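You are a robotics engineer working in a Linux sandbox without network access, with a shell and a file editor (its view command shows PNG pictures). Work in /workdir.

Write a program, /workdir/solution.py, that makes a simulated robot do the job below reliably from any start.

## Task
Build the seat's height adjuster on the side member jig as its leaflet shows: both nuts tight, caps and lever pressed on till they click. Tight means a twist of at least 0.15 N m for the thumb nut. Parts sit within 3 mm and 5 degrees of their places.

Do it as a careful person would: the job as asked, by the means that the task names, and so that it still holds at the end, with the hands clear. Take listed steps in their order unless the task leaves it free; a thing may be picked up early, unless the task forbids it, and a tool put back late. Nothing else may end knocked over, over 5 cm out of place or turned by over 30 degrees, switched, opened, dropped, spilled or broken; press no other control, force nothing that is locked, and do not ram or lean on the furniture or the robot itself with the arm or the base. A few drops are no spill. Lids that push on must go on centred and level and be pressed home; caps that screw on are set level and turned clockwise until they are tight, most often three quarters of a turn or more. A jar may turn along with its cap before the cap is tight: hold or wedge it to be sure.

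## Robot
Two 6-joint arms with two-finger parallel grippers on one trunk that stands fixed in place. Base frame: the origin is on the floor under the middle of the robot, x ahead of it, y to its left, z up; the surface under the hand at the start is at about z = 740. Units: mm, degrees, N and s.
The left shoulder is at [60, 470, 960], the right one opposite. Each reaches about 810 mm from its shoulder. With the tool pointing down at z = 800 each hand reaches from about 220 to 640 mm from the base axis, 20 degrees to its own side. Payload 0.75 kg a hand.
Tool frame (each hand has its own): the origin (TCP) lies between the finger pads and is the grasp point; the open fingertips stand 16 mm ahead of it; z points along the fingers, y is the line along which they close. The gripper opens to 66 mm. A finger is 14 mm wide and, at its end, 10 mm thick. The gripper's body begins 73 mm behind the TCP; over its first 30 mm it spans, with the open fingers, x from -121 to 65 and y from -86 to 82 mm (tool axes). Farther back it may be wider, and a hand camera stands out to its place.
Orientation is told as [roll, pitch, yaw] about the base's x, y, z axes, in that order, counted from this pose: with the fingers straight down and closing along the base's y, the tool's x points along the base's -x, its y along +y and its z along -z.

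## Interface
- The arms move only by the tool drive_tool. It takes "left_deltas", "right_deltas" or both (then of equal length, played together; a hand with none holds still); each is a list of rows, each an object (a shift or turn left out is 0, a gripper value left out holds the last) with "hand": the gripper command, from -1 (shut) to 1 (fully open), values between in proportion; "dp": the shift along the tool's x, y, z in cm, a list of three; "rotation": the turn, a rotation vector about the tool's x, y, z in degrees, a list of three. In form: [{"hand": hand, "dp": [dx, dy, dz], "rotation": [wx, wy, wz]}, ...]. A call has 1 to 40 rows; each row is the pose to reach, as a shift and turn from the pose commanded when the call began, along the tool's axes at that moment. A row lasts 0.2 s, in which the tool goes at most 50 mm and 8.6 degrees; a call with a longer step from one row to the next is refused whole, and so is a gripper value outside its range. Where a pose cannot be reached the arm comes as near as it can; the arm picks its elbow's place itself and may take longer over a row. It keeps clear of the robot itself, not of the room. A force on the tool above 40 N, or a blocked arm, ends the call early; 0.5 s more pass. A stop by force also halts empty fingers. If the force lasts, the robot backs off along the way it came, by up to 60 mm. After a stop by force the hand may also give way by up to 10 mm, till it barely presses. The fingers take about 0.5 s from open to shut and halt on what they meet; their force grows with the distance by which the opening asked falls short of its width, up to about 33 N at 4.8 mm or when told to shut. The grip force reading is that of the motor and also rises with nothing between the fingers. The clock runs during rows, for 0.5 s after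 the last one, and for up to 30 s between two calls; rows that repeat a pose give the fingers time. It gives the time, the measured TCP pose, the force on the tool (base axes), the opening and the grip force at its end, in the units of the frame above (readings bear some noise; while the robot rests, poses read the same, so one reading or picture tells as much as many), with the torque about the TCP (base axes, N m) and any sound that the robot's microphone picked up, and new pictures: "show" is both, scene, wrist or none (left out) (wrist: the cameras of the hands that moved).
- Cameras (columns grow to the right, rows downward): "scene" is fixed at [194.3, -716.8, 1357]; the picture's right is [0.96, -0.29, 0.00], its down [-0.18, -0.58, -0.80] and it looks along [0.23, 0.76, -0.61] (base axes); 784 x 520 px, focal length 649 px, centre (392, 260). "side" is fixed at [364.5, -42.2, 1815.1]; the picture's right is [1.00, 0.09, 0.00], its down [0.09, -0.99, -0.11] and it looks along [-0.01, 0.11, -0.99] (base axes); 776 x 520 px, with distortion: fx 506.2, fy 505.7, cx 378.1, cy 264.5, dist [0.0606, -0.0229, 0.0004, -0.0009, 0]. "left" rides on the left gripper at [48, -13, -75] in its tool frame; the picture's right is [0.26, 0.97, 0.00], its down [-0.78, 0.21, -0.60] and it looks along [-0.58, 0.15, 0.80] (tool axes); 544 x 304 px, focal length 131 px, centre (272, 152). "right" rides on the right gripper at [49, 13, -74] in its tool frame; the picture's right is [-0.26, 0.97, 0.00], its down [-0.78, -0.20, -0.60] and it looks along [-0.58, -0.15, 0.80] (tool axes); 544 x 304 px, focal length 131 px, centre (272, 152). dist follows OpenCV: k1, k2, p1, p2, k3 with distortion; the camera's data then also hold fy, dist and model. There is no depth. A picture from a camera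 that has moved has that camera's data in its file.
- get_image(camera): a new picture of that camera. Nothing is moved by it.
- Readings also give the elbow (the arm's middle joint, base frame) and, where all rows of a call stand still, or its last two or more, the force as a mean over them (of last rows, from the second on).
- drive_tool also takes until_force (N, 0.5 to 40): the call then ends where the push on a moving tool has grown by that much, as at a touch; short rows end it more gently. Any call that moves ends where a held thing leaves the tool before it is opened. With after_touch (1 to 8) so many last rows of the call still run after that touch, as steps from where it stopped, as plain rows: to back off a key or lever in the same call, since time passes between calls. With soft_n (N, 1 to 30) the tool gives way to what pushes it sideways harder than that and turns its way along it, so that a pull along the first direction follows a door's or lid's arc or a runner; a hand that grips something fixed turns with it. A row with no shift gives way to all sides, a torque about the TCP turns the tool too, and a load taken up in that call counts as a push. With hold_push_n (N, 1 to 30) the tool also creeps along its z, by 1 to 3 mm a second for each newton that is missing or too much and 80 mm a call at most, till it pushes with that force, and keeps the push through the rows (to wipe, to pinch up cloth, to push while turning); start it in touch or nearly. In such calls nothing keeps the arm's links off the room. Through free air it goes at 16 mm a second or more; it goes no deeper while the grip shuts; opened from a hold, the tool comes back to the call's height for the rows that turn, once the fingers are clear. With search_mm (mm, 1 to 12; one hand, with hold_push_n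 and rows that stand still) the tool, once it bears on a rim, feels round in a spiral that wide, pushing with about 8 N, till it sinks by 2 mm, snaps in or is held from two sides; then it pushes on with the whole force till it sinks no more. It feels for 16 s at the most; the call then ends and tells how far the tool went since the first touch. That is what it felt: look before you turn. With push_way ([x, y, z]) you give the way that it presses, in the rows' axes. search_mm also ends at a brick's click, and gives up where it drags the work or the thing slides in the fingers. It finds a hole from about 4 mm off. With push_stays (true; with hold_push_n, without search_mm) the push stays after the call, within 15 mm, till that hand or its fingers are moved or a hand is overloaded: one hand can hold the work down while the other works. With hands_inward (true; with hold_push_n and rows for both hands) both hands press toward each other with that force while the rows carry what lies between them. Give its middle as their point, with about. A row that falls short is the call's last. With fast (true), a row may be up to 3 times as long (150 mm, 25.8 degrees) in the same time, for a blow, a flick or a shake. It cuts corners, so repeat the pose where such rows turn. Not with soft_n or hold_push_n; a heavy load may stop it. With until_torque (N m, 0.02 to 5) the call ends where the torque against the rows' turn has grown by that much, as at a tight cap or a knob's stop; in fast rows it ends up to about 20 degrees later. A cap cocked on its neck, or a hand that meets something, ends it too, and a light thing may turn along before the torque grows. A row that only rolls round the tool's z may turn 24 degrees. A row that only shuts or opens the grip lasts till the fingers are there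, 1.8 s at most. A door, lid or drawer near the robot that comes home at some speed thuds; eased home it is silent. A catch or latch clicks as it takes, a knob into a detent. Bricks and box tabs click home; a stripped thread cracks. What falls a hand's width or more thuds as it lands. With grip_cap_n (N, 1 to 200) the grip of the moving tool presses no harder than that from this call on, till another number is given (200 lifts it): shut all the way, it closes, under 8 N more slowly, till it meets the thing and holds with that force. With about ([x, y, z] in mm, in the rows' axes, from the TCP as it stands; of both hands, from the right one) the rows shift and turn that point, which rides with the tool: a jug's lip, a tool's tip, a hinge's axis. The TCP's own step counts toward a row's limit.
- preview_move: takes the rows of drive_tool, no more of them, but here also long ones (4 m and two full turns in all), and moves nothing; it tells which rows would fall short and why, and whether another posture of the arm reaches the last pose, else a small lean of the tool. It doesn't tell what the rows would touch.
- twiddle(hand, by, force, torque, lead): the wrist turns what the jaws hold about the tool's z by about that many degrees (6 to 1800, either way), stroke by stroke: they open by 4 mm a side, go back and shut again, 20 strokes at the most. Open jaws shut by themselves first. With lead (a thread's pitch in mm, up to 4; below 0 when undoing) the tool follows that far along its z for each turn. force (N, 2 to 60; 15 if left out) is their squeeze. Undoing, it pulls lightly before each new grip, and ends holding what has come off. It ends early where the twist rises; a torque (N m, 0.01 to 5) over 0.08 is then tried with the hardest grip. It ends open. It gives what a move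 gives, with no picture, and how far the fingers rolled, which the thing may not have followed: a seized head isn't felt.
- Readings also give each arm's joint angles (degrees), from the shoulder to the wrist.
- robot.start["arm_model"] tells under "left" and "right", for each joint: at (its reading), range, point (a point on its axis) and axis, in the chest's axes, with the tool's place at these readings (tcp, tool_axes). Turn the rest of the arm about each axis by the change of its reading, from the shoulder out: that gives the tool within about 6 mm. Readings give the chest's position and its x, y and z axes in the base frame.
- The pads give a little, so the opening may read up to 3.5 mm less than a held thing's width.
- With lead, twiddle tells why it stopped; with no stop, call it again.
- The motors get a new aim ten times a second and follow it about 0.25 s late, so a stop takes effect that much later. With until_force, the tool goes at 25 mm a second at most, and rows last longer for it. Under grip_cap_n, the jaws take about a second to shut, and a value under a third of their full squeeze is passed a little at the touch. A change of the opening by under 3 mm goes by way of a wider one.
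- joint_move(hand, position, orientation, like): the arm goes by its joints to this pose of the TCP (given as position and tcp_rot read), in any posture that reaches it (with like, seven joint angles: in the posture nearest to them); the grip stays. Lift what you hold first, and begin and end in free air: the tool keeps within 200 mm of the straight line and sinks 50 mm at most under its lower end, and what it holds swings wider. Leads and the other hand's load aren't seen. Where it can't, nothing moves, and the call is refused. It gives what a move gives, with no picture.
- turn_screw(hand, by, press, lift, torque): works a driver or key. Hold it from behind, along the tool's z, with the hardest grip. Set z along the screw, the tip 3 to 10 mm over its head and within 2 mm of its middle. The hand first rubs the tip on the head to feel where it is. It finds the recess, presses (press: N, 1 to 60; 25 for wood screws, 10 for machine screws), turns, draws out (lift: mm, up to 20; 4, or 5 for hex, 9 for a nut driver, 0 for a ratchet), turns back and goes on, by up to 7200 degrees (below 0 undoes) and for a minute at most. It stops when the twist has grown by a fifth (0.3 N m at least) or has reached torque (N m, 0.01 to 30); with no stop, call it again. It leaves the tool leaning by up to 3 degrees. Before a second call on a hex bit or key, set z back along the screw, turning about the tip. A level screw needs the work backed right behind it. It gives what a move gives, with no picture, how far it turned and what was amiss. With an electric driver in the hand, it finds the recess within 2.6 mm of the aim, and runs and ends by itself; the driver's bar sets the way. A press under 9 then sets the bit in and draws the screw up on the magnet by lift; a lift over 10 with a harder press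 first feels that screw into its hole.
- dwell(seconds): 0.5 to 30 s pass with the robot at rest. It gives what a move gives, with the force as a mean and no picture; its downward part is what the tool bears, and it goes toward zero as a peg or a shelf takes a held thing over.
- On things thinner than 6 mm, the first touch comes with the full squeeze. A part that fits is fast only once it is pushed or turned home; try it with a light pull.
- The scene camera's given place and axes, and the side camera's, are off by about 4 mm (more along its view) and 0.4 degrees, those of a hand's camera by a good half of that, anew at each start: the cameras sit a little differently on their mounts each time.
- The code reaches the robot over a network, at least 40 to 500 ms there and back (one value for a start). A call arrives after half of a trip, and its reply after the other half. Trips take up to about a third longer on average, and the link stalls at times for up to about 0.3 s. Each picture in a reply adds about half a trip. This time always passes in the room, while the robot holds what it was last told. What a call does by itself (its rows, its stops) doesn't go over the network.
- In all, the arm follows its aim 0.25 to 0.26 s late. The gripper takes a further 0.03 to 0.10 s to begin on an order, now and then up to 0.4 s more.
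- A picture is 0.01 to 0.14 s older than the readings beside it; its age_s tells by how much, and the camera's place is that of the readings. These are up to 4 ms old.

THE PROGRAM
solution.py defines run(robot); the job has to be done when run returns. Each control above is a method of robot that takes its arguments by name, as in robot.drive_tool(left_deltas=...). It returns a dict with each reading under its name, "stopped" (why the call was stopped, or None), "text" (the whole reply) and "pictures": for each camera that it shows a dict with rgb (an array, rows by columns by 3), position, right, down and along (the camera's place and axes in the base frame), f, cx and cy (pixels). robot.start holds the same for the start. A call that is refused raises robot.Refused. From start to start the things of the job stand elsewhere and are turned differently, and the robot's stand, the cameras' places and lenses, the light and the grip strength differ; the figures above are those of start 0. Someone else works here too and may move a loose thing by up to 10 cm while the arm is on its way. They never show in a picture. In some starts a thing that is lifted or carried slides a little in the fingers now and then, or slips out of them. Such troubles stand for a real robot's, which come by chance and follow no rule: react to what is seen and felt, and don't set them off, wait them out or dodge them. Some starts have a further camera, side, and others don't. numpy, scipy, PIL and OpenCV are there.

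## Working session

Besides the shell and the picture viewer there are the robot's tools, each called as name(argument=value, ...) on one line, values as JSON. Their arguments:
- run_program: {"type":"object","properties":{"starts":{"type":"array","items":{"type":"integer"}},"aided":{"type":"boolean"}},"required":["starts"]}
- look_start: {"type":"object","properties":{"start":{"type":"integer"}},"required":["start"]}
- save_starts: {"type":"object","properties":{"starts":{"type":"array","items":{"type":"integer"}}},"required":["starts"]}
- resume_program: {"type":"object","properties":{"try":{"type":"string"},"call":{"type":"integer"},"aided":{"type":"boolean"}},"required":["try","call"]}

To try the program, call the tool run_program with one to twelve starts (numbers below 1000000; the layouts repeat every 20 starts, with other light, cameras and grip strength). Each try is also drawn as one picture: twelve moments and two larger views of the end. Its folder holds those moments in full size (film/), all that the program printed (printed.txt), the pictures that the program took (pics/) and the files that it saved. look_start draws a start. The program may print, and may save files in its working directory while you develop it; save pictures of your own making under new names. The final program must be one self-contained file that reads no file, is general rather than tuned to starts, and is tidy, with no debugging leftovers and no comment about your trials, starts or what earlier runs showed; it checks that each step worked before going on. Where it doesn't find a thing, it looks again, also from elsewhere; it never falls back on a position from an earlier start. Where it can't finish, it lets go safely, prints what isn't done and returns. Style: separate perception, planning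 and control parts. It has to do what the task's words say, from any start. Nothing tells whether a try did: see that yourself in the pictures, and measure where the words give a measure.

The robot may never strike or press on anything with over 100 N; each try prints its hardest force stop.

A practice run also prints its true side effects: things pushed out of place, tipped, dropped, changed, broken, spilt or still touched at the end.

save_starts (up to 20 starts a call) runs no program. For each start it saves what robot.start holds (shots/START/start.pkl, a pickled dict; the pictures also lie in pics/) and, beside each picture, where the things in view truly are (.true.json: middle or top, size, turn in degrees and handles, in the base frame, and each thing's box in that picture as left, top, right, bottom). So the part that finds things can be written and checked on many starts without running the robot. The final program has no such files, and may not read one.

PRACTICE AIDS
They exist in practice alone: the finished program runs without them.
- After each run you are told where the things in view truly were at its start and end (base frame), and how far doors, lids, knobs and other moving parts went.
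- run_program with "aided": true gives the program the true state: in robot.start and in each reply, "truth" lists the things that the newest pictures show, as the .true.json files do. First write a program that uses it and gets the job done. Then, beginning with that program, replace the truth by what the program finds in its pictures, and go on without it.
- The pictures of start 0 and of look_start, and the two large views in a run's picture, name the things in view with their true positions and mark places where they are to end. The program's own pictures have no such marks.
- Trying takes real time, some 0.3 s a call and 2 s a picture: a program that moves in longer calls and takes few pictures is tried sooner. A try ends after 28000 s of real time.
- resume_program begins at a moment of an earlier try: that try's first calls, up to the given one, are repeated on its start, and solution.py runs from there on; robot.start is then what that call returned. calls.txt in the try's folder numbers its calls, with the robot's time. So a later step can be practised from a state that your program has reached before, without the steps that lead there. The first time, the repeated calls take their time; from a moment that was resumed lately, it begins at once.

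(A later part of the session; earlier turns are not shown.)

```bash
cd /workdir && cat src/s4_plan.py src/s6_survey.py
```

```text
# ======================================================================================
# Planning
# ======================================================================================

LONGEST_SPAN = 601.5
TRAVEL_Z = 832.0


def hand_pose(x, y, z, yaw=0.0, tilt=0.0):
    """The tool pointing down, turned by yaw, with its fingers tilted away from its camera."""
    return pose((x, y, z), turn((0, 0, yaw)) @ turn((0, -tilt, 0)) @ TOOL_DOWN)


def within_reach(kinematics, tool, span=LONGEST_SPAN):
    """The pose, drawn toward the shoulder at its height as far as needed."""
    wrist = kinematics.wrist(tool)
    excess = np.hypot(*wrist[:2]) - np.sqrt(span ** 2 - wrist[2] ** 2)
    return pose(np.r_[-max(0, excess) * unit(wrist[:2]), 0]) @ tool


def sweep(kinematics, start, goal, pace):
    """Joints from one posture to another; the wrist goes straight and a load stays level."""
    first, last = kinematics.tool(start), kinematics.tool(goal)
    change = last[:3, :3] @ first[:3, :3].T
    rough = (goal - start) @ (1, 0, 0, 0, 0, -1)
    spin = rough + wrapped(np.arctan2(change[1, 0] - change[0, 1], change[0, 0] + change[1, 1]) - rough)
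    rest = twist_between(level_pose(0, 0, 0, spin) @ first, last)[3:]
    turning = max(abs(goal - start)[3:].max(), abs(spin) + np.linalg.norm(rest))
    effort = max(np.linalg.norm(last[:3, 3] - first[:3, 3]) / pace, turning / (6 * DEG))
    count = int(1.5 + 1.2 * effort)
    path = []
    for time in np.arange(1, count) / count:
        share = time - 0.5 * np.sin(2 * np.pi * time) / (2 * np.pi)
        axes = turn((0, 0, share * spin)) @ first[:3, :3] @ turn(share * rest)
        wrist = (1 - share) * kinematics.wrist(first) + share * kinematics.wrist(last)
        path.append(kinematics.joints(
            pose(kinematics.shoulder + wrist + kinematics.hand * axes[:, 2], axes)))
    return path + [goal]


def strain(calibration, side, tools):
    """How awkward poses are for an arm; infinite where it can't take them."""
    joints = np.moveaxis(calibration.readings(side, tools), -1, 0) / DEG
    _, shoulder, elbow, forearm, pitch, roll = joints
    possible = ((shoulder < 79.5) & (elbow > 19) & (elbow < 145) & (abs(forearm) < 70)
                & (pitch > 28) & (pitch < 118) & (abs(roll) < 155))
    span = calibration.kinematics[side].longest_span * np.cos(elbow * DEG / 2)
    cost = ((np.maximum(span - 535, 0) / 28) ** 2 + (np.maximum(span - 585, 0) / 5) ** 2
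            + (forearm / 60) ** 2 + (roll / 200) ** 2)
    return np.where(possible, cost, np.inf)


def hand_points(gap):
    """Points on the fingers' ends at an opening, and on the rest of the hand, in the tool's frame."""
    def fingers(*sections):
        return [(x, sign * (gap / 2 + y), z) for z, back, front, thickness in sections
                for x in np.linspace(back, front, 3) for y in (0, thickness / 2, thickness)
                for sign in (1, -1)]

    ends = fingers((FINGERTIP_Z, -2, 8, 3), (13, -5, 9, 7), (6, -7, 11, 10), (-3, -10, 13, 13))
    body = fingers((-11, -12, 14, 16), (-20, -15, 16, 18), (-38, -22, 28, 42))
    body += [(x, y, -71) for x in (-27, 25) for y in np.linspace(-86, 86, 7)]
    body += [(x, y, -73) for x in (-121, -95, -60, 45, 65) for y in (-32, 0, 32)]
    return np.array(ends), np.array(body)


class Terrain:
    """How high things stand above the table, for keeping the hand clear of them.

    What was never seen as table is taken to rise away from the robot as the leaflet does.
    """
    PAD_TOP, SLOPE, SLIVER = 4.5, 2.0, 10.0
    STAND_EDGE, STAND_TOP = 188.0, 100.0
    HEADROOM, LOWEST_WAY = 13.0, 24.0

    def __init__(self, scene, without=None):
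        self.scene = scene
        self.table, pad = scene.ground(scene.loose)
        self.heights = np.where(pad & ~self.table, self.PAD_TOP, 0).astype(np.float32)
        for shape, at in scene.things(without):
            own = shape.height_at(scene.local(at))
            self.heights = np.maximum(self.heights, (own + at[2, 3] - TABLE_Z) * (own > 0))
        known = self.table | (self.heights > 0)
        known = cv2.morphologyEx(known.astype(np.uint8), cv2.MORPH_CLOSE, np.ones((5, 5))) > 0
        columns = np.arange(known.shape[1])
        last_known = np.maximum.accumulate(np.where(known, columns, -1), axis=1)
        depth = (columns - last_known) * (last_known >= 0) * scene.CELL
        self.heights = np.maximum(self.heights, self.SLOPE * depth * (depth > self.SLIVER))
        self.heights[scene.places[..., 0] < self.STAND_EDGE] = self.STAND_TOP
        self.grown = {margin: self.dilated(self.heights, margin) for margin in (2, 6, 16)}

    def dilated(self, heights, margin):
        size = 2 * round(margin / self.scene.CELL) + 1
        return cv2.dilate(heights.astype(np.float32),
                          cv2.getStructuringElement(cv2.MORPH_ELLIPSE, (size, size)))

    def at(self, grid, points):
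        cells = np.round((points[..., :2] - self.scene.places[0, 0]) / self.scene.CELL).astype(int)
        return grid[cells[..., 1].clip(0, grid.shape[0] - 1), cells[..., 0].clip(0, grid.shape[1] - 1)]

    def crowding(self, tools, gap):
        """A cost for coming near things with the hand; infinite where it would touch them."""
        cost = 0.0
        for points, margins in zip(hand_points(gap), ((2, 6), (6, 16))):
            places = points @ np.swapaxes(tools[..., :3, :3], -1, -2) + tools[..., None, :3, 3]
            for margin, price in zip(margins, (np.inf, 1.5)):
                room = places[..., 2] - TABLE_Z - self.at(self.grown[margin], places)
                cost = cost + np.where(room.min(-1) < 0, price, 0)
        return cost

    def props_up(self, part):
        """Whether a part that lies below the pins touches something on which it may lean."""
        foot, rim = part.pose[2, 3] - TABLE_Z, carry(part.pose, part.kind.shape.points)
        return foot < PIN_TOP and self.at(self.grown[2], rim).max() > foot + 3

    def leaves_room(self, shape, at):
        """Whether nothing stands above the foot of a shape, or close beside it."""
        return self.at(self.grown[6], carry(at, shape.points)).max() < at[2, 3] - TABLE_Z + 0.5

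    def route(self, tools, points, hand):
        """Lifts a way until these points of the tool clear everything; gives its corners.

        Between corners the wrist goes straight, a hand's length behind the tool.
        """
        places = points @ np.swapaxes(tools[:, :3, :3], 1, 2) + tools[:, None, :3, 3]
        floor = np.clip(self.at(self.grown[16], places) + self.HEADROOM, self.LOWEST_WAY, None)
        lifts = (TABLE_Z + floor - places[..., 2]).max(1).clip(0, 110)
        gone = np.r_[0, np.linalg.norm(np.diff(places[..., :2], axis=0), axis=2).mean(1).cumsum()]
        heights = (tools[:, 2, 3] + lifts - 0.7 * abs(gone[:, None] - gone)).max(1)
        corners, wrists = [0], heights - hand * tools[:, 2, 2]
        for last in range(2, len(tools)):
            ends, stretch = [corners[-1], last], slice(corners[-1], last)
            excess = np.interp(gone[stretch], gone[ends], wrists[ends]) - wrists[stretch]
            if excess.min() < -2 or excess.max() > 10:
                corners.append(last - 1)
        return [raised(tools[k], heights[k] - tools[k, 2, 3]) for k in corners + [-1]]

    def resting_places(self, kind):
        """Poses between the arms at which a part can be put down: on the table or on the jig."""
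        shape = kind.shape
        grid = np.mgrid[-140:140:4, -140:140:4].reshape(2, -1).T
        footprint = np.c_[grid, 0 * grid[:, 0]][shape.height_at(grid) > 0]
        spots = np.mgrid[250:560:15, -270:271:15].reshape(2, -1).T
        ledges = [(x, y, 0) for x in (-65, 0, 15, 30, 45, 60) for y in range(-105, 125, 15)]
        ledges = carry(self.scene.calibration.jig, ledges)[:, :2]
        edge = self.dilated(~self.table & (self.heights == 0), 30) > 0
        places = []
        for yaw in np.arange(0, kind.period or 0.1, 15 * DEG):
            at = level_pose(0, 0, 0, yaw) @ level_pose(*-shape.middle, 0)
            under = carry(at, footprint)[:, :2] + spots[:, None]
            free = (self.at(self.grown[16], under) == 0).all(1) & ~self.at(edge, under).any(1)
            places += [level_pose(*spot, TABLE_Z) @ at for spot in spots[free]]
            under = carry(at, footprint)[:, :2] + ledges[:, None]
            borne = (abs(self.at(self.heights, under) - MEMBER_TOP) < 0.5).mean(1)
            free = self.at(self.grown[6], under).max(1) < MEMBER_TOP + 0.5
            places += [level_pose(*spot, TABLE_Z + MEMBER_TOP) @ at
                       for spot in ledges[free & (borne > (0.8 if kind.period else 0.99))]]
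        return np.array(places).reshape(-1, 4, 4)


@dataclass
class Leg:
    """One pick and place. The hand's pose is given in the part's frame at either end."""
    cost: float
    side: str = ""
    width: float = 0.0
    picking: np.ndarray = None
    placing: np.ndarray = None
    spin: np.ndarray = None     # how the part is turned on its target
    rest: np.ndarray = None     # where it is put down for another grasp, if it must be
    sliding: bool = False       # whether it is slid there
    origin: np.ndarray = None   # where it lay
    becomes: Kind = None        # for a toppled part: how it will lie
    tip: np.ndarray = field(default_factory=pose)   # and how it is tipped up for that


def cheapest(*legs):
    return min(legs, key=lambda leg: leg.cost, default=Leg(np.inf))


class Planner:
    """Chooses how to take one part to its seat, by way of a resting place if need be."""
    TILTS = np.array([0, 3, 6, 9, 12, 15, 18, 24, 30, 35, 40, 44, -8, -16, -24]) * DEG
    FARTHEST_BACK = -31 * DEG
    AWKWARD_TILT, AWKWARD_ROLLING = 16 * DEG, 9 * DEG
    PICK_PLAY, PLACE_PLAY = 15.0, 8.0       # a cramped pick makes do with the smaller
    SLIDING, REGRASP, CRAMPED, SPARE, ROUNDABOUT = 2.0, 5.0, 12.0, 25.0, 30.0

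    def __init__(self, scene, part, grips=None, failures=0):
        """After failures the prices are shuffled, so that other grasps get their turn."""
        self.scene, self.calibration, self.part = scene, scene.calibration, part
        self.terrain, kind = Terrain(scene, part), part.kind
        tilts = np.r_[self.TILTS, self.FARTHEST_BACK] if kind.righted else self.TILTS
        grasps = [(*grip, tilt, grip in kind.spares)
                  for grip in grips or kind.grips + kind.spares for tilt in tilts]
        x, y, heights, yaws, self.widths, tilts, spare = np.transpose(grasps)
        self.hands = np.array([self.hand(*grasp) for grasp in zip(x, y, heights, yaws * DEG, tilts)])
        self.prices = ((tilts / self.AWKWARD_TILT) ** 2 + 0.1 * heights + self.SPARE * spare
                       + 0.04 * np.hypot(x - kind.balance[0], y - kind.balance[1])
                       + np.random.default_rng(failures).random(len(grasps)) * max(0, failures - 1))
        self.rolling_prices = (tilts / self.AWKWARD_ROLLING) ** 2 * (kind is NUT)
        self.seat_prices = np.minimum(self.rolling_prices, self.REGRASP)
        self.drop = max(0, 1 - heights.min())
        self.spins = self.ways = kind.spins
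        self.way_prices = np.zeros(len(self.spins))
        if kind.large and part.pose[2, 3] > TABLE_Z + 3:
            rolls = np.array([0, 4, -4, 8, -8, 12, -12])
            self.ways = np.array([pose(axes=turn((roll * DEG, 0, 0))) for roll in rolls])
            self.way_prices = abs(rolls) * 0.5

    @staticmethod
    def hand(x, y, height, yaw, tilt):
        """The hand that pinches at x, y with the lower corner of its fingertips at that height."""
        pinch = 1.0 + 3.0 * max(tilt, 0) / (30 * DEG)
        dip = max((7.8 - pinch) * np.sin(tilt), (-1.8 - pinch) * np.sin(tilt))
        return hand_pose(x, y, height + dip, yaw, tilt) @ pose((-pinch, 0, -FINGERTIP_Z))

    def costs(self, side, at, ways, rise, play=None):
        """The cost of each grasp, taken each way round, at poses of the part.

        With the fingers' play given, nearness to other things is counted too.
        """
        tools = at[..., None, None, :, :] @ ways[:, None] @ self.hands
        cost = np.maximum(strain(self.calibration, side, tools),
                          strain(self.calibration, side, raised(tools, rise))) + self.prices / 2
        for width in set(self.widths) if play else ():
            chosen = np.isfinite(cost) & (self.widths == width)
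            cost[chosen] += np.min([self.terrain.crowding(tools[chosen], min(width + each, 66))
                                    + self.CRAMPED * (each < play)
                                    for each in {play, self.PLACE_PLAY}], axis=0)
        return cost

    def leg(self, start, ways, way_prices, goal, rise, end_prices=0.0):
        legs = []
        for side in SIDES:
            picks = self.costs(side, start, ways, 15, self.PICK_PLAY) + way_prices[:, None]
            places = self.costs(side, goal, self.spins, rise, self.PLACE_PLAY)
            totals = picks.min(0) + places.min(0) + end_prices
            best = totals.argmin()
            hand = self.hands[best]
            legs.append(Leg(totals[best], side, self.widths[best],
                            ways[picks[:, best].argmin()] @ hand, hand,
                            self.spins[places[:, best].argmin()]))
        return cheapest(*legs)

    def level_leg(self, start, goal, rise, end_prices=0.0):
        return self.leg(start, self.spins, np.zeros(len(self.spins)), goal, rise, end_prices)

    def ledge_prices(self, rests):
        """A small part that comes off the jig's top gets into its gaps, a bush even out of sight."""
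        kind = self.part.kind
        return (rests[:, 2, 3] > TABLE_Z) * (0 if kind.large else 8 if kind is BUSH else 1.5)

    def in_place(self):
        """The best grasp for a part that is to stay where it is."""
        return self.level_leg(self.part.pose, self.part.pose, 15, self.rolling_prices)

    def lifting(self, start, goal, rise):
        """The next leg through the air, toward a goal that is entered from `rise` above it."""
        best = self.leg(start, self.ways, self.way_prices, goal, rise, self.seat_prices)
        if best.cost > self.REGRASP + 1:
            best = cheapest(best, self.by_resting_place(start, goal, rise, best.cost))
        return best

    def first_leg(self, goal, rise):
        """The next leg toward a goal; a part that lies far off may first be slid nearer."""
        part = self.part
        best = self.lifting(part.pose, goal, rise)
        moved_on_pad = part.pose[2, 3] > TABLE_Z + 5 and self.scene.pad.any()
        for slide in () if moved_on_pad or part.pose[2, 2] < 0.998 else part.kind.slides:
            rest = part.pose @ slide
            if self.terrain.leaves_room(part.kind.shape, rest):
                leg = Planner(self.scene, part, part.kind.tugs).level_leg(part.pose, rest, 15)
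                leg.cost = leg.cost / 2 + self.SLIDING + self.lifting(rest, goal, rise).cost
                best = cheapest(best, replace(leg, rest=rest, sliding=True))
        return best

    def nearest_rest(self, leg, tool):
        """Ends a leg at an easy resting place near a pose of the tool, else at its origin.

        A part that is to lie on its side is laid so that the hand can right it from there.
        """
        kind = leg.becomes or self.part.kind
        rests = self.terrain.resting_places(kind)
        if self.part.kind.righted:
            rests = rests[rests[:, 2, 3] == TABLE_Z]
        hand = leg.tip @ leg.placing
        hands = [raised(hand, max(0, 1 - carry(hand, hand_points(leg.width)[0])[:, 2].min()))]
        if kind.righted:
            hands.append(self.hand(*kind.grips[0][:3], np.pi, self.TILTS.max()))
        tools = rests[:, None, None] @ kind.spins[:, None] @ np.array(hands)
        costs = (strain(self.calibration, leg.side, raised(tools, 15)).sum(-1)
                 + self.ledge_prices(rests)[:, None]
                 + np.linalg.norm(tools[..., 0, :3, 3] - tool[:3, 3], axis=-1) / 100
                 + np.linalg.norm(tools[..., 0, :3, :3] - tool[:3, :3], axis=(-2, -1)))
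        for index in np.argsort(costs, axis=None)[:3000]:
            rest, spin = np.unravel_index(index, costs.shape)
            if np.isfinite(costs[rest, spin]) and not np.any(self.terrain.crowding(
                    tools[rest, spin], leg.width + self.PLACE_PLAY)):
                leg.rest, leg.spin = rests[rest], kind.spins[spin]
                return
        leg.rest, leg.spin = leg.origin, leg.picking @ inverse(leg.placing)

    def righting(self):
        """The leg that tips a toppled part back, far enough for it to fall the rest of the way.

        The hand leans one way to grip it and the other way to set it down. Where it cannot lean
        far enough, the part is only laid better.
        """
        kind, legs = self.part.kind, []
        leans = np.arctan2(-self.hands[:, 0, 2], -self.hands[:, 2, 2])
        angles = leans + np.where(self.hands[:, 0, 0] > 0, -self.FARTHEST_BACK, self.TILTS.max())
        left = abs(kind.tipping - angles)
        enough = (left < 30 * DEG) & (abs(self.hands[:, 1, 1]) > 0.9)
        for side in SIDES:
            picks = self.costs(side, self.part.pose, self.ways, 15, self.PICK_PLAY)
            picks += np.where(enough, left / (2 * DEG), 25)
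            way, best = np.unravel_index(picks.argmin(), picks.shape)
            leg = Leg(picks[way, best], side, self.widths[best], self.ways[way] @ self.hands[best],
                      self.hands[best])
            if enough[best]:
                middle = kind.righted.shape.top / 2 + 7.5 * np.sin(left[best])
                leg.tip = (pose((0, 0, middle), turn((0, -angles[best], 0)))
                           @ pose((0, 0, -kind.shape.top / 2)))
                leg.becomes = kind.righted
            self.nearest_rest(leg, self.part.pose @ leg.picking)
            legs += [leg] * (leg.rest is not None)
        return cheapest(*legs)

    def by_resting_place(self, start, goal, rise, limit):
        """The leg to the best place for a new grasp, which may be the first of two such places."""
        rests = self.terrain.resting_places(self.part.kind)
        picks, places, holds = [], [], []
        for side in SIDES:
            picks.append(self.costs(side, start, self.ways, 15, self.PICK_PLAY))
            places.append(self.costs(side, goal, self.spins, rise, self.PLACE_PLAY) + self.seat_prices)
            holds.append(np.vstack([self.costs(side, batch, self.spins, 15).min(1)
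                                    for batch in np.array_split(rests, 1 + len(rests) // 500)]))
        holds = np.hstack(holds)
        there = (holds + (np.hstack(picks) + self.way_prices[:, None]).min(0)).min(1)
        onward = (holds + np.hstack(places).min(0)).min(1)
        roundabout = (holds + (holds + onward[:, None]).min(0, initial=np.inf)).min(1) + self.ROUNDABOUT
        moves = np.linalg.norm((rests - start) @ (30, 0, 0, 1), axis=1)
        detours = self.REGRASP + np.where(moves > 8, moves / 400, np.inf) + self.ledge_prices(rests)
        best, bounds = Leg(np.inf), there + np.minimum(onward, roundabout) + detours
        for index in np.argsort(bounds)[:200]:
            if bounds[index] >= min(limit, best.cost):
                break
            rest = rests[index]
            leg = self.leg(start, self.ways, self.way_prices, raised(rest, self.drop), 15)
            after = self.level_leg(rest, goal, rise, self.seat_prices)
            if np.isinf(after.cost):
                after = self.level_leg(rest, rest, 15, roundabout[index])
            cramped = self.terrain.crowding(rest @ after.picking, after.width + self.PICK_PLAY)
            leg.cost, leg.rest = leg.cost + after.cost + 2 * cramped + detours[index], rest
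            best = cheapest(best, leg)
        return best


class Surveyor:
    """Takes the hand cameras round to calibrate the arms and to find the parts."""
    LOOKOUTS = ((420, 70, 950), (380, -30, 970), (400, 170, 970), (440, 20, 1000))
    JIG_VIEWS = ((10, 60, 900, -20, 0), (-30, -20, 870, -75, 0), (-10, 40, 860, -50, 20),
                 (20, 60, 850, 50, 0))
    TABLE_VIEWS = ((330, 90, 930, 0), (330, 300, 930, 0), (530, 300, 940, 0), (520, 110, 930, 12))

    def __init__(self, rig, scene):
        self.rig, self.scene, self.calibration = rig, scene, rig.calibration

    def fit_jig(self, view, reaches):
        expected, covariance = self.calibration.expect(view.side, view.joints)
        into = inverse(self.calibration.place_camera(view))
        others = [(shape, into @ at) for shape, at in self.scene.things()[1:]]
        return view.fit(JIG, expected, covariance, reaches, others)

    def sight_jig(self, view, anywhere=False):
        """Adds what a view shows of the jig to the calibration; it may be sought all over the view."""
        fit = self.fit_jig(view, (8, 6, 4, 3, 2, 1.5))
        if anywhere and fit.agreement < 0.8:
            other = first_jig_fit(view, *self.calibration.expect(view.side, view.joints))
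            if other.seen > 300 and other.agreement > fit.agreement:
                fit = other
        note('   sight', fit.seen, fit.agreement)
        if fit.agreement > 0.7 and fit.seen > 100:
            self.calibration.add(view.side, view.joints, fit)
            self.calibration.place_camera(view)

    def sight_fingers(self, view):
        expected, covariance = self.calibration.expect(view.side)
        fingers = Fingers(view.gap)
        fits = [view.fit(fingers, expected, covariance, (6, 4, 3, 2, 1.5),
                         first=twisted(expected, np.array([x, y, 0, 0, 0, 0.0])))
                for x in (0, -3, 3) for y in (0, -3, 3)]
        fit = max(fits, key=lambda each: each.agreement)
        if fit.agreement > 0.8:
            self.calibration.add(view.side, None, fit)
        return fit.agreement > 0.8

    def calibrate(self, arm):
        """Finds the jig with one arm and looks at it from several sides, until the views agree."""
        for x, y, z in self.LOOKOUTS:
            arm.move(hand_pose(x, y * arm.sign, z, 15 * DEG * arm.sign), gap=66)
            lookout = arm.look()
            rough = first_jig_fit(lookout, *self.calibration.expect(arm.side, lookout.joints))
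            if rough.agreement < 0.6:
                continue
            views, (jig_x, jig_y, _) = [], (lookout.camera @ rough.pose)[:3, 3]
            for x, y, z, yaw, tilt in self.JIG_VIEWS:
                arm.move(hand_pose(jig_x + x, jig_y + y * arm.sign, z, yaw * DEG * arm.sign, tilt * DEG))
                views.append(arm.look())
                self.sight_jig(views[-1], anywhere=True)
            views.insert(0, lookout)
            fits = [(view.joints, self.fit_jig(view, (6, 4, 3, 2, 1.5))) for view in views]
            agreeing = [(joints, fit) for joints, fit in fits if fit.agreement > 0.68]
            note('calibrated', arm.side, rough.seen, rough.agreement, *[fit.agreement for _, fit in fits])
            self.calibration.forget(arm.side)
            for joints, fit in agreeing:
                self.calibration.add(arm.side, joints, fit)
            if len(agreeing) >= len(views) - 1 and sum(map(self.sight_fingers, views[:3])):
                return views
            self.calibration.forget(arm.side)
        raise Trouble(f"the jig was not made out with the {arm.side} hand's camera")

    def scan(self, arm, shift=(0, 0), yaw=0.0):
        """Looks over the arm's half of the table."""
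        views, jig_y = [], self.calibration.jig[1, 3]
        for x, y, z, tilt in self.TABLE_VIEWS:
            arm.move(hand_pose(x + shift[0], jig_y + (y + shift[1]) * arm.sign, z,
                               yaw * arm.sign, tilt * DEG), gap=66)
            views.append(arm.look())
            if abs(y) < 200:
                self.sight_jig(views[-1])
        return views

    def search(self, kind, near):
        """Looks for one more part of a kind: round a place first, then all over the table."""
        scene, views = self.scene, []
        known, look_harder = len(scene.loose_of(kind)), scene.locate if kind.large else scene.comb
        sides = sorted(SIDES, key=lambda side: np.linalg.norm(
            self.rig.arms[side].kinematics.shoulder - near))

        def found():
            return len(scene.loose_of(kind)) > known

        for x, y, yaw in ((-60, 0, 0), (-40, 70, -35), (-40, -70, 35), (40, 0, 0), (110, 0, 0)):
            arm = self.rig.use(sides[0])
            tool = hand_pose(np.clip(near[0] + x, 290, 560), near[1] + y, 870, yaw * DEG)
            arm.move(arm.aloft(arm.tool), tool, gap=66)
            views.append(arm.look())
            scene.update(views[-1])
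            if found() and not kind.large:
                return
        look_harder(kind, views)
        for (x, y, yaw), side in product(((0, 0, 0), (-40, 90, 40), (30, -60, -30)), sides):
            if not found():
                views = self.scan(self.rig.use(side), (x, y), yaw * DEG)
                for view in views:
                    scene.update(view)
            if not found():
                look_harder(kind, views)
        if not found():
            raise Hopeless(f"a {kind.name} is missing")

    def survey(self):
        views = []
        for side in SIDES:
            arm = self.rig.use(side)
            views += self.calibrate(arm) + self.scan(arm)
        for view in views:
            self.calibration.place_camera(view)
            self.scene.update(view)
```

```bash
cd /workdir && cat src/s7_hand.py
```

```text
@dataclass
class Load:
    """A part in a hand; `held` is its pose in the tool's frame."""
    arm: Arm
    part: Part
    leg: Leg
    held: np.ndarray
    pushed: bool = False    # against something, so that it may have slid up between the fingers

    @property
    def pose(self):
        return self.arm.tool @ self.held

    def height_over(self, goal):
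        return self.pose[2, 3] - goal[2, 3]

    def tool_for(self, goal, height=0.0):
        return raised(goal, height) @ inverse(self.held)


class Handler:
    """Picks parts up and sets them down, watching them with the hand's camera."""
    SLIDES = [pose(PINCH + (x, 0, z), turn((0, angle * DEG, 0))) @ pose(-PINCH)
              for x in (0, -4, 4) for z in (0, -4, 4, 8) for angle in (0, -7, 7, -14, 14, -22, 22)]

    def __init__(self, rig, scene):
        self.rig, self.scene, self.load = rig, scene, None

    def find(self, part, view):
        """Takes in a view from above; gives the part as it is known then."""
        self.scene.update(view)
        near = [each for each in self.scene.loose_of(part.kind)
                if np.linalg.norm((each.pose - part.pose)[:3, 3]) < 8]
        if not near:
            raise Trouble(f"the {part.kind.name} is not where it was")
        return self.recognise(near[0], view, part.kind, part.pose, FROM_ABOVE)

    def recognise(self, part, view, kind, before, postures):
        """Refits a part, and makes sure that it lies the way for which its grasp was planned."""
        if (part := self.scene.refit(part, view, postures)) is None:
            raise Trouble(f"the {kind.name} is not where it was")
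        turned = wrapped(yaw_of(part.pose) - yaw_of(before))
        if kind.period:
            part.turn_by(level_pose(0, 0, 0, -kind.period * round(turned / kind.period)))
        ahead, _, upright = (part.pose * before)[:3, :3].sum(0)
        if part.kind is not kind or (kind.period and (ahead < 0.95 or upright < 0.994)):
            raise Trouble(f"the {kind.name} does not lie as it seemed to")
        return part

    def confirm(self, part, view):
        if not self.scene.track(part, view):
            self.scene.loose.remove(part)
            raise Trouble(f"the {part.kind.name} is not where it was")

    @staticmethod
    def opening_for(part, leg, terrain):
        """The widest opening for which there is room round a part."""
        for play, rise in ((Planner.PICK_PLAY, 1.5), (Planner.PLACE_PLAY, 3)):
            opening = min(66, leg.width + play)
            if np.isfinite(terrain.crowding(raised(part.pose @ leg.picking, rise), opening - 2)):
                return opening
        raise Trouble(f"something has come in the way of the {part.kind.name}")

    def pick(self, part, leg):
        """Grips a part."""
        arm, hand = self.rig.use(leg.side), leg.picking
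        tool = part.pose @ hand
        overhead = pose(-30 * unit(tool[:3, 0] * (1, 1, 0))) @ tool
        arm.move(arm.aloft(arm.tool), arm.aloft(overhead), gap=66)
        part = self.find(part, arm.look())
        terrain = Terrain(self.scene, part)
        opening = self.opening_for(part, leg, terrain)
        askew = part.kind is NUT and part.agreement < 0.8 and terrain.props_up(part)
        hover = raised(part.pose @ hand, part.kind.shape.top - carry(hand, PINCH)[2] + 8)
        arm.move(arm.aloft(hover), raised(hover, 12), hover, gap=opening)
        if part.kind in FROM_ASLANT:
            part = self.recognise(part, arm.look(), part.kind, part.pose, FROM_ASLANT)
        else:
            self.confirm(part, arm.look())
        tool = part.pose @ hand
        arm.approach(raised(tool, 4.5 * (part.kind is BUSH)), [PINCH], 1.5, 1.1)
        if part.kind is BUSH:       # half shut, the fingertips find their depth on its flange
            note('bush at', (carry(arm.tool, PINCH) - carry(tool, PINCH)))
            arm.open(leg.width + 4.5)
            note('half shut', (carry(arm.tool, PINCH) - carry(tool, PINCH)), arm.gap)
            arm.lower(max(0.5, (arm.tool - tool)[2, 3] + 1.2))
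            note('flange', (carry(arm.tool, PINCH) - carry(part.pose @ hand, PINCH)), arm.gap, arm.force)
        arm.grip(arm.FIRM if part.kind.period else arm.GENTLE)
        if arm.gap > leg.width + 1:
            arm.grip()
        if abs(arm.gap + 1.2 - leg.width) > 3.5:
            raise Trouble(f"the fingers missed the {part.kind.name}")
        closing = arm.tool[:3, 1]
        miss = (carry(arm.tool, PINCH) - carry(part.pose @ hand, PINCH)) @ closing
        part.pose = pose(miss * closing * (1, 1, 0)) @ part.pose
        leg.origin = part.pose
        part.turn_by(hand @ inverse(leg.placing))
        part.loosen((0.6, 0.6, 0.2), 1.5)
        self.confirm(part, arm.look())
        self.scene.vacate(part)
        self.load = Load(arm, part, leg, inverse(arm.tool) @ part.pose)
        if askew:
            raise Trouble(f"the {part.kind.name} seems to lie askew")
        return self.load

    def watch(self, load):
        """Sees how a part lies in the hand, where it may have slid; gives the view."""
        view, part, before = load.arm.look(), load.part, load.part.agreement
        part.pose = load.pose
        part.loosen(0.3, 1.5)
        if not self.scene.track(part, view) or part.agreement < before - 0.15:
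            highest = np.inf if load.pushed else load.pose[2, 3] + 1.5
            guesses = [load.arm.tool @ slide @ load.held for slide in self.SLIDES]
            best = self.scene.best_fit(part.kind, [at for at in guesses if at[2, 3] < highest],
                                       view, 1.5, 3)
            note('SLID?', before, part.agreement, best.agreement, twist_between(load.pose, best.pose) / (1, 1, 1, DEG, DEG, DEG))
            if best.agreement > max(part.agreement + 0.12, 0.5) and best.pose[2, 3] < highest:
                part.pose, part.doubt, part.agreement = best.pose, best.doubt, best.agreement
            elif part.agreement < 0.35:
                raise Trouble(f"the {part.kind.name} is not seen in the hand")
        load.held = inverse(load.arm.tool) @ part.pose
        return view

    def carry_over(self, load, hover):
        """Takes the load to a pose of the tool, no higher than is needed."""
        arm, kind = load.arm, load.part.kind
        underside = carry(load.held, kind.shape.points * (1, 1, 0) - (0, 0, kind.sag))
        points = np.vstack([underside, *hand_points(arm.gap)])
        way = arm.way_to(raised(hover, 8))
        corners = Terrain(self.scene).route(way, points, arm.kinematics.hand)
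        note('route', *[np.round(carry(each, PINCH) - (0, 0, TABLE_Z)) for each in corners])
        arm.move(corners[0], *corners, hover, pace=10 if kind.sag else 26)

    def let_go(self, load):
        load.arm.open(min(66, load.leg.width + Planner.PLACE_PLAY))
        self.load = None

    @staticmethod
    def withdraw(arm, part):
        arm.move(raised(arm.tool, part.kind.shape.top + 12), pace=15)

    def leave(self, load):
        """Lets go of the load at its resting place, and notes that it lies there."""
        leg = load.leg
        place, kind = load.pose @ inverse(leg.tip), leg.becomes or load.part.kind
        self.let_go(load)
        part = Part(kind, level_pose(*place[:2, 3], leg.rest[2, 3], yaw_of(place) * (kind.period > 0)))
        part.loosen((2, 2, 0.6), (0.1, 0.1, 3))
        self.scene.loose.append(part)
        self.withdraw(load.arm, part)

    def slide(self, load):
        """Draws the load along its support, taking no more than the weight off it."""
        load.arm.move(load.tool_for(load.leg.rest, 1), pace=6)
        note('slid', twist_between(load.leg.rest, load.pose) / (1, 1, 1, DEG, DEG, DEG), load.arm.force)
        self.leave(load)

    def put_down(self, load):
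        """Sets the load on its resting place, or lets it go just above if the fingers reach lower."""
        arm, leg = load.arm, load.leg
        goal = leg.rest @ leg.spin @ leg.tip
        tips = carry(load.tool_for(goal), hand_points(arm.gap)[0])[:, 2].min()
        goal = raised(goal, max(0, leg.rest[2, 3] + 1 - tips))
        self.carry_over(load, load.tool_for(goal, 12))
        with suppress(Trouble):
            self.watch(load)
        arm.move(load.tool_for(goal, 3), pace=8)
        arm.lower(load.height_over(goal) + 1)
        self.leave(load)

    def free_hand(self, seat):
        """Empties and lifts the hand after trouble: a part stays on its seat, or is put down."""
        arm, load, self.load = self.rig.active, self.load, None
        if (load and arm.holding and not load.leg.sliding
                and not seat.takes(load.pose, self.rig.calibration.jig, play=9)):
            Planner(self.scene, load.part).nearest_rest(load.leg, arm.tool)
            self.put_down(load)
            return
        if arm.opening < arm.gap + 5:
            arm.open(min(66, arm.gap + 9))
        arm.move(raised(arm.tool, 25), arm.aloft(raised(arm.tool, 25)), pace=15)


class Fitter:
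    """Mounts a part on one seat, and checks that it sits right and holds."""
    LEAD, STROKE, TIGHT, STEEPEST = 1.25, 150 * DEG, 0.21, 17 * DEG
    FEELERS = ((0, 0), (0, 0), (1.1, 0), (-1.1, 0), (0, 1.1), (0, -1.1), (0, 0), (2, 0), (-2, 0))

    def __init__(self, handler, seat):
        self.handler, self.rig, self.scene, self.seat = handler, handler.rig, handler.scene, seat
        self.rig.clicked, self.tight, self.turn_left = False, False, None
        self.stroke, self.visited = self.STROKE, False
        self.place = self.rig.calibration.jig @ seat.pose

    @property
    def fast(self):
        return self.rig.clicked if self.seat.pressed else self.tight or self.seat.kind is not NUT

    def holds(self, at):
        return self.seat.takes(at, self.rig.calibration.jig)

    # ---- with the part in the hand

    def line_up(self, load, height, tolerance, aside=(0, 0)):
        """Brings the load's holes just over their pins, or a little aside; gives its goal as seen."""
        self.place = self.scene.jig_as_seen(self.handler.watch(load), load.part) @ self.seat.pose
        spin, period = yaw_of(inverse(self.place) @ load.pose), self.seat.kind.period
        goal = self.place @ level_pose(0, 0, 0, period * round(spin / period) if period else spin)
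        note('miss', twist_between(goal, load.pose) / (1, 1, 1, DEG, DEG, DEG), 'held', load.held[:3, 3])
        tool = load.tool_for(goal, height + 2.5)
        load.arm.approach(pose(tool[:3, :2] @ aside * (1, 1, 0)) @ tool,
                          carry(load.held, self.seat.kind.holes), tolerance, 1.8)
        note('entry', (load.pose - goal)[:3, 3])
        return goal

    def sink(self, load, goal, height, enough):
        """Lowers the load toward a height over its goal; tells whether it got low enough."""
        for _ in range(2):
            if load.height_over(goal) > enough and not self.rig.clicked:
                load.arm.lower(load.height_over(goal) - height)
                load.pushed = True
        return self.rig.clicked or load.height_over(goal) <= enough

    def thread(self, load):
        """Lowers a part over its pins until it rests; feels round for them if it lands on top."""
        arm, seat, jammed = load.arm, self.seat, False
        entered = max(seat.entry - 2.5, (seat.entry + seat.rest) / 2)
        if not self.holds(load.pose):
            self.handler.carry_over(load, load.tool_for(self.place @ load.leg.spin, seat.clear + 9))
            if seat.clear > seat.entry:
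                self.line_up(load, seat.clear, 1.5)
        if not seat.kind.period:
            arm.grip()
        for aside in self.FEELERS:
            goal = self.line_up(load, seat.entry, 0.65, aside)
            on = self.sink(load, goal, max(seat.entry - 6, seat.rest - 1.5), entered)
            note('in', (load.pose - goal)[:3, 3], arm.force)
            if on and self.holds(load.pose):
                self.sink(load, goal, seat.rest - 1.5, seat.rest + 1.2)
                note('down', (load.pose - goal)[:3, 3], arm.force, self.rig.clicked)
                down = load.height_over(goal) < seat.rest + 4
                if self.rig.clicked or not seat.pressed or jammed or down and self.holds(load.pose):
                    return
                jammed = True
            arm.move(raised(arm.tool, seat.entry + 6 - load.height_over(goal)), pace=7)
        arm.move(raised(arm.tool, seat.clear - seat.entry + 5), pace=7)
        raise Trouble(f"the {seat.name} would not go on")

    def press(self, arm, *forces):
        """Presses down harder and harder, until there is a click."""
        for force in forces:
            if not self.rig.clicked:
                arm.push(force)
                note('push', force, carry(arm.tool, PINCH) - self.place[:3, 3], arm.force, self.rig.clicked)

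    def screw(self, load):
        """Runs a nut down its stud, stroke by stroke, until the fingers slip on it.

        A tilted hand pries at the nut except near the roll with which it came, so the last
        strokes are short ones about that roll, and all are shorter after an interruption.
        """
        arm, tool, firm = load.arm, load.arm.tool, 0
        level, slant = arm.joints[5], np.linalg.norm(tool[:2, 2])
        tool = pose(self.place[:3, 3] - carry(tool, (0, 0, FINGERTIP_Z - 5)) + (0, 0, 5)) @ tool
        note('span', np.linalg.norm(arm.kinematics.wrist(tool)), 'level', level / DEG, 'slant', slant / DEG, 'left', self.turn_left / DEG)
        stroke, self.stroke = self.stroke, max(40 * DEG, 0.6 * self.stroke)
        if self.turn_left > 2 * stroke and level < self.STROKE:
            arm.roll_to(min(level + stroke, self.STROKE))
            self.turn_left -= arm.joints[5] - level
        for _ in range(40):
            half = np.clip(self.turn_left / 2, 30 * DEG, stroke)
            middle = np.clip(level, half - self.STROKE, self.STROKE - half)
            dip = slant * (20 if half > 35 * DEG else 14)   # of the lower finger as it goes round
            rise = self.LEAD * max(0, self.turn_left) / (2 * np.pi)
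            stance = raised(tool, max(2 + dip + 5 * slant, 4 + rise + 6 * slant))
            arm.hold(stance)
            self.handler.let_go(load)
            if (arm.tool - tool)[2, 3] < dip + 1.5:
                note('  low', (arm.tool - tool)[2, 3], dip)
                arm.lower((arm.tool - stance)[2, 3])
                arm.hold(stance)
            arm.roll_to(middle - half)
            note('  return', half / DEG, carry(arm.tool, PINCH) - self.place[:3, 3], arm.force)
            arm.grip()
            twists, near_end = [], self.turn_left < 90 * DEG
            self.turn_left -= 2 * half
            for share in (-0.25, 0.15, 0.55, 0.9) if near_end else (1,):
                arm.roll_to(middle + share * half)
                twists.append(arm.twist)
                if abs(arm.gap + 1.5 - load.leg.width) > 4:
                    raise Trouble("the fingers slid off the nut")
            note('  twists', np.array(twists), arm.force)
            firm += near_end and np.mean(twists) > 0.6 * self.TIGHT
            if firm > 3 or firm > 1 and max(twists) > self.TIGHT:
                self.tight = True
                return
        raise Trouble("the nut did not get tight")

    def start_nut(self, load):
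        """Screws a nut on; a steeply tilted hand only starts it, and leaves it for a new grasp."""
        arm, per_mm = load.arm, 2 * np.pi / self.LEAD
        if self.holds(load.pose):
            if self.turn_left is None:
                self.turn_left = per_mm * max(0, load.height_over(self.place) - 1.5)
            arm.grip()
            arm.push(8)
            return self.screw(load)
        self.thread(load)
        self.turn_left = per_mm * (self.seat.rest - 0.3)
        if np.linalg.norm(arm.tool[:2, 2]) < self.STEEPEST:
            return self.screw(load)
        arm.roll_to(arm.joints[5] + 40 * DEG)
        self.turn_left -= 40 * DEG
        return None

    def fit(self, load):
        """Mounts a part that is in the hand, and draws the hand away."""
        self.visited = True
        if self.seat.kind is NUT:
            self.start_nut(load)
        else:
            self.thread(load)
        if self.seat.pressed:
            self.press(load.arm, 10, 15)
        self.handler.let_go(load)
        self.handler.withdraw(load.arm, load.part)

    # ---- with the hand empty

    def look_at_seat(self, ahead):
        """Looks down at the seat from the arm's own side, with it so far ahead of the camera."""
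        arm, (x, y, z) = self.rig.active, self.place[:3, 3]
        way = unit((self.place[:3, 3] - arm.kinematics.shoulder) * (1, 1, 0))
        tool = hand_pose(x, y, z + 45, np.arctan2(way[1], way[0]))
        arm.move(arm.aloft(arm.tool), arm.aloft(pose((48 - ahead) * way) @ tool), gap=66)
        return arm.look()

    def part_in(self, view, thorough):
        """The part as this view shows it on the seat, or None; and whether it sits right."""
        seat, kind = self.seat, self.seat.kind
        place = self.scene.jig_as_seen(view) @ seat.pose if thorough else self.place
        guesses = [place]
        if thorough:
            guesses += [raised(place, height) for height in np.arange(3, seat.clear + 1, 3)]
        if thorough and seat.kind.stored:
            guesses += [raised(place, abs(lift) / 2) @ pose(axes=turn((0, lift / 100, 0)))
                        for lift in (-14, -7, 7, 14)]
        part = self.scene.best_fit(kind, guesses, view, (1, 1, 2), 2, favour=0.06)
        misses = carry(part.pose, kind.holes) - carry(place, kind.holes)
        turned = np.linalg.norm(twist_between(place, part.pose)[3:])
        note('SEATED', seat.name, thorough, part.agreement, *misses, turned / DEG, self.rig.reply['t'])
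        if (part.agreement < (0.6 if thorough else 0.45) or part.coloured(view) < 0.3
                or not self.holds(part.pose)):
            return None, False
        return part, np.linalg.norm(misses, axis=1).max() < 3.2 and turned < 5 * DEG

    def inspect(self, trusted):
        """Gives the part on the seat, or None, and whether it sits right.

        The view from where the hand is will do if the fitting went well, though not for a
        link, either end of which may have caught on its collar.
        """
        if trusted and (self.fast or self.seat.pressed) and not self.seat.kind.stored:
            part, right = self.part_in(self.rig.active.look(), thorough=False)
            if right:
                return part, True
        findings = [self.part_in(self.look_at_seat(ahead), thorough=True) for ahead in (70, 20)]
        findings = [(part, right) for part, right in findings if part]
        return min(findings, key=lambda finding: finding[1], default=(None, False))

    def press_home(self, part):
        """Presses on a part with the fingertips, right over its pin."""
        leg = Planner(self.scene, part, part.kind.pushes).in_place()
        if np.isinf(leg.cost):
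            return
        arm, tool = self.rig.use(leg.side), part.pose @ leg.picking
        arm.move(arm.aloft(arm.tool), arm.aloft(raised(tool, 16)), raised(tool, 12), gap=leg.width)
        arm.approach(raised(tool, 5), [PINCH], 1.2, 1.5)
        arm.lower(5)
        self.press(arm, 12, 18, 24, 27)
        self.handler.withdraw(arm, part)

    def settle(self, trusted):
        """Tells whether the seat is filled for good; a part that is only on it counts as loose."""
        part, right = self.inspect(trusted)
        if part and self.seat.pressed and not self.fast:
            self.press_home(part)
            part, right = self.inspect(trusted=False)
        if right and self.fast:
            part.pose = self.rig.calibration.jig @ self.seat.pose
            self.scene.mounted.append(part)
            return True
        if part:
            self.scene.loose.append(part)
        return False
```

```bash
cd /workdir && cat src/s8_job.py; cat dev.py x19.py
```

```text
# ======================================================================================
# The job
# ======================================================================================

@dataclass
class Seat:
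    """Where a part belongs in the jig's frame, and from how far above it is put there."""
    kind: Kind
    name: str
    pose: np.ndarray
    clear: float            # its foot is above the pins here
    entry: float = None     # the close fit begins here
    rest: float = 0.0       # it lies here before it is pressed or screwed home
    pressed: bool = False

    def __post_init__(self):
        self.entry = self.entry or self.clear

    def takes(self, at, jig, play=3.5):
        """Whether a part with this pose is on the seat's pins."""
        misses = carry(at, self.kind.holes) - carry(jig @ self.pose, self.kind.holes)[:, None]
        return ((np.linalg.norm(misses[..., :2], axis=2) < play)
                & (misses[..., 2] < self.clear)).any(0).all()


def link_seat(kind, name, first, second):
    (x, y), (dx, dy) = np.add(first, second) / 2, np.subtract(second, first)
    return Seat(kind, name, level_pose(x, y, MEMBER_TOP + 2.3, np.arctan2(dy, dx)), 17.7, 7.7)


PINS = {"rear pivot": REAR_PIN, "front pivot": FRONT_PIN,
        "rear rail pin": REAR_RAIL_PIN, "front rail pin": FRONT_RAIL_PIN}
SHAFT = (30, -18)
BUSH_SEATS = [Seat(BUSH, f"bush on the {name}", level_pose(*PINS[name], MEMBER_TOP), 20)
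              for name in ("rear pivot", "front pivot")]
LINK_SEATS = [link_seat(TOOTHED_LINK, "toothed link", REAR_PIN, REAR_RAIL_PIN),
              link_seat(FRONT_LINK, "front link", FRONT_PIN, FRONT_RAIL_PIN)]
CAP_SEATS = [Seat(CAP, f"cap on the {name}", level_pose(*pin, MEMBER_TOP + 10), 10, pressed=True)
             for name, pin in PINS.items()]
RATCHET_SEAT = Seat(RATCHET, "ratchet unit", level_pose(*SHAFT, MEMBER_TOP), 40)
NUT_SEATS = [Seat(NUT, f"nut on the {name} stud", level_pose(*stud, MEMBER_TOP + 29.7), 10.3, rest=7.4)
             for name, stud in zip(("far", "near"), STUDS)]
LEVER_SEAT = Seat(LEVER, "lever", level_pose(*SHAFT, MEMBER_TOP + 30, np.pi / 2), 10.7, pressed=True)
HUB_SEAT = Seat(HUB_CAP, "hub cap", level_pose(*SHAFT, MEMBER_TOP + 41.5), 3.5, pressed=True)
SEATS = [*BUSH_SEATS, *LINK_SEATS, *CAP_SEATS, RATCHET_SEAT, *NUT_SEATS, LEVER_SEAT, HUB_SEAT]


class Job:
    """Fills the seats in the leaflet's order."""
    TRIES = 24

    def __init__(self, robot):
        self.rig = Rig(robot)
        self.scene = Scene(self.rig.calibration)
        self.surveyor = Surveyor(self.rig, self.scene)
        self.handler = Handler(self.rig, self.scene)
        self.to_do = list(SEATS)
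        self.last_seen, self.failures = np.array([400, 0, TABLE_Z]), 0

    def lacks(self, kind):
        return len(self.scene.loose_of(kind)) < sum(seat.kind is kind for seat in self.to_do)

    def choose(self, seat):
        """The part that is easiest to take to a seat, and the first leg of its way."""
        jig, options = self.rig.calibration.jig, []
        for part in self.scene.loose_of(seat.kind):
            planner = Planner(self.scene, part, failures=self.failures)
            if part.kind.righted:
                options.append((part, planner.righting()))
            elif seat.takes(part.pose, jig):
                options = [(part, planner.in_place())]
                break
            else:
                options.append((part, planner.first_leg(jig @ seat.pose, seat.clear + 5)))
        part, leg = min(options, key=lambda option: option[1].cost)
        self.last_seen = part.middle
        if np.isinf(leg.cost):
            self.scene.loose.remove(part)       # it is looked for afresh
            raise Trouble(f"no grasp takes the {seat.name} to its place")
        note(seat.name, leg.side, 'cost', leg.cost, 'tilt', np.arccos(-leg.picking[2, 2]) / DEG, leg.rest is not None, part.middle, 'w', leg.width, leg.becomes is not None, 'slide' * leg.sliding)
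        return part, leg

    def attempt(self, fitter):
        """One pick and place; tells whether the seat is filled after it."""
        seat = fitter.seat
        for kind in (*KINDS, seat.kind) if self.failures > 2 else (seat.kind,):
            if self.lacks(kind):
                self.surveyor.search(kind, self.last_seen)
        part, leg = self.choose(seat)
        load = self.handler.pick(part, leg)
        if leg.sliding:
            self.handler.slide(load)
        elif leg.rest is not None:
            self.handler.put_down(load)
        else:
            fitter.fit(load)
            return fitter.settle(trusted=True)
        return False

    def recover(self, fitter):
        """Frees the hand after trouble; tells whether the seat is filled all the same."""
        if self.handler.load:
            self.last_seen = carry(self.rig.active.tool, PINCH)
        self.handler.free_hand(fitter.seat)
        return fitter.visited and self.lacks(fitter.seat.kind) and fitter.settle(trusted=False)

    def mount(self, seat):
        fitter = Fitter(self.handler, seat)
        step, self.failures = self.attempt, 0
        for _ in range(self.TRIES):
            try:
                if step(fitter):
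                    return
                step = self.attempt
            except Hopeless:
                raise
            except Trouble as trouble:
                print(f"{seat.name}: {trouble}")
                note('TROUBLE', trouble, self.rig.reply['t'])
                step, self.failures = self.recover, self.failures + 1
        raise Trouble(f"the {seat.name} was given up")

    def work(self):
        self.surveyor.survey()
        while self.to_do:
            self.mount(self.to_do[0])
            self.to_do.pop(0)

    def finish(self):
        """Lets go, takes the hands clear and tells how things stand."""
        if self.to_do:
            with suppress(Trouble):
                self.handler.free_hand(self.to_do[0])
        for arm in self.rig.arms.values():
            if not arm.parked:
                with suppress(Trouble):
                    arm.park()
        if self.to_do:
            print("Not done:", ", ".join(seat.name for seat in self.to_do))
        else:
            print("The height adjuster is built.")


def run(robot):
    job = Job(robot)
    try:
        job.work()
    except (Trouble, ArithmeticError, LookupError, ValueError) as trouble:
        print("The work was broken off:", trouble)
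    job.finish()
# ---- development hooks
import pickle as _pickle, time as _time
ALL=KINDS+(LYING_NUT,UPTURNED_NUT,HEELED_NUT)
def kind_no(k): return [each.shape for each in ALL].index(k.shape)
LOG=[];_T0=_time.time()
def note(*a):
    with open('notes.txt','a') as f: print(len(LOG),*[np.round(x,2) if isinstance(x,(np.ndarray,float,np.floating)) else x for x in a],file=f)
np.set_printoptions(precision=2,suppress=True,linewidth=200)
_call=Rig.call;NCALL=[0]
def _logged(self,control,**k):
    r=_call(self,control,**k);NCALL[0]+=1
    LOG.append(dict(kind='call',n=NCALL[0],control=control,args=k,reply={a:b for a,b in r.items() if a not in('pictures',)}));return r
Rig.call=_logged
_look=Arm.look
def _looked(self):
    v=_look(self);v.index=len(LOG)
    LOG.append(dict(kind='view',n=NCALL[0],side=self.side,picture=dict(rgb=v.rgb,f=v.focal,cx=v.centre[0]+.5,cy=v.centre[1]+.5),joints=v.joints,gap=v.gap,camera=v.camera,values=self.calibration.values.copy()));return v
Arm.look=_looked
_pic=Rig.picture
def _counted(self,side): NCALL[0]+=1;return _pic(self,side)
Rig.picture=_counted
def save(rig):
    st=dict(rig.robot.start);st['pictures']={k:{a:b for a,b in p.items() if a!='rgb'} for k,p in st.get('pictures',{}).items()}
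    for e in LOG:
        if e['kind']=='view' and e['picture']['rgb'].ndim==3: e['picture']=dict(e['picture'],rgb=cv2.imencode('.png',e['picture']['rgb'])[1].ravel())
    _pickle.dump(dict(log=LOG,start=st,values=rig.calibration.values,sightings=rig.calibration.sightings),open('log.pkl','wb'));note('wall',_time.time()-_T0,'t',rig.reply['t'])
_track=Scene.track
def _tracked(self,part,view,*a):
    p0=part.pose.copy();t=Part(part.kind,p0,1,part.doubt.copy());t.loosen(.3,.1);ag,sh,at,_=t.fit(view,self.things(part),*a);ok=_track(self,part,view,*a);d=twist_between(p0,at)
    LOG[view.index].setdefault('parts',[]).append((kind_no(part.kind),inverse(view.camera)@at))
    note('  track',view.index,part.kind.name,ok,ag,sh,d[:3],d[3:]/DEG,'z',at[2,3]-TABLE_Z,'gap',view.gap);return ok
Scene.track=_tracked
import base64 as _b64,zlib as _zl
def checkpoint(job,tag):
    C=job.rig.calibration;S=job.scene;pp=lambda L:[(kind_no(p.kind),p.pose,p.weight,p.doubt) for p in L]
    st=dict(call=NCALL[0],start={k:v for k,v in START[0].items() if k!='pictures'},pictures={h:{a:b for a,b in START[0]['pictures'][h].items() if a!='rgb'} for h in SIDES},active=job.rig.active.side,values=C.values,cov=C.covariance,sightings=C.sightings,loose=pp(S.loose),mounted=pp(S.mounted),table=np.packbits(S.table),pad=np.packbits(S.pad),arms={h:(a.command,a.parked) for h,a in job.rig.arms.items()})
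    open(f'ck_{tag}.txt','w').write(_b64.b64encode(_zl.compress(_pickle.dumps(st))).decode());note('CHECKPOINT',tag,'call',NCALL[0])
START=[None]
class _Resumed:
    def __init__(s,robot,start): s._r=robot;s.start=start
    def __getattr__(s,k): return getattr(s._r,k)
def make_job(robot):
    if 'STATE' not in globals(): START[0]=robot.start;return Job(robot)
    st=_pickle.loads(_zl.decompress(_b64.b64decode(STATE)));s0=START[0]=st['start']
    s0['pictures']=st['pictures']
    job=Job(_Resumed(robot,s0));job.rig.reply=robot.start if 'left_position' in robot.start else robot.dwell(seconds=.5)
    C=job.rig.calibration;S=job.scene;C.values,C.covariance,C.sightings=st['values'],st['cov'],st['sightings'];NCALL[0]=st['call']
    S.loose,S.mounted=[[Part(ALL[k],*r) for k,*r in st[n]] for n in('loose','mounted')]
    S.table,S.pad=[np.pad(u:=np.unpackbits(st[n]).reshape(S.table.shape[0],-1)>0,((0,0),(S.table.shape[1]-u.shape[1],0))) for n in('table','pad')]
    job.rig.active=job.rig.arms[st['active']]
    for h,a in job.rig.arms.items(): a.command,a.parked=st['arms'][h]
    return job
def extra(r): return [l for l in r['text'].split('\n') if not l.startswith(('t:','left_','right_','chest','left joints','right joints'))]
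_carry=Handler.carry_over;DROP=[False];_rng=[None]
def _dropping(self,load,hover):
    k=load.part.kind
    if DROP[0]:
        DROP[0]=False;arm=load.arm
        underside=carry(load.held,k.shape.points*(1,1,0)-(0,0,k.sag));points=np.vstack([underside,*hand_points(arm.gap)])
        corners=Terrain(self.scene).route(arm.way_to(raised(hover,8)),points,arm.kinematics.hand)
        path=[arm.joints]
        for t in (corners[0],*corners,hover): path+=sweep(arm.kinematics,path[-1],arm.posture(t),26)
        n=int(len(path)*_rng[0].uniform(.15,.9));count=[0];row=arm.row;gap=arm.gap+5
        def _row(twist=np.zeros(6),g=None):
            count[0]+=1;return row(twist,gap if count[0]>=n else None)
        arm.row=_row;arm.send(arm.aims_along(path[1:n+4])[:-1]);del arm.row
        note('DROP',k.name,n,len(path),(inverse(self.rig.calibration.jig)@load.pose)[:3,3])
        arm.grip();raise Trouble('dropped on purpose')
    return _carry(self,load,hover)
Handler.carry_over=_dropping
def run(robot):
    job=make_job(robot);_rng[0]=np.random.default_rng(int(abs(robot.start['left_position'][0]*1000+robot.start['right_wrist_force'][0]*77)))
    job.to_do=[*BUSH_SEATS,*CAP_SEATS];Job.TRIES=8
    _search=Surveyor.scan
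    try:
        job.surveyor.survey()
        while job.to_do:
            DROP[0]=True
            try: job.mount(job.to_do[0])
            except Trouble as t:
                note('GAVE UP',t);print('GAVE UP',t)
                with suppress(Trouble): job.handler.free_hand(job.to_do[0])
                if job.to_do[0].kind is CAP: break
                if job.to_do[1].kind is BUSH: job.to_do.pop(0)
            job.to_do.pop(0)
    finally:
        save(job.rig)
    job.to_do=[];job.finish()
```

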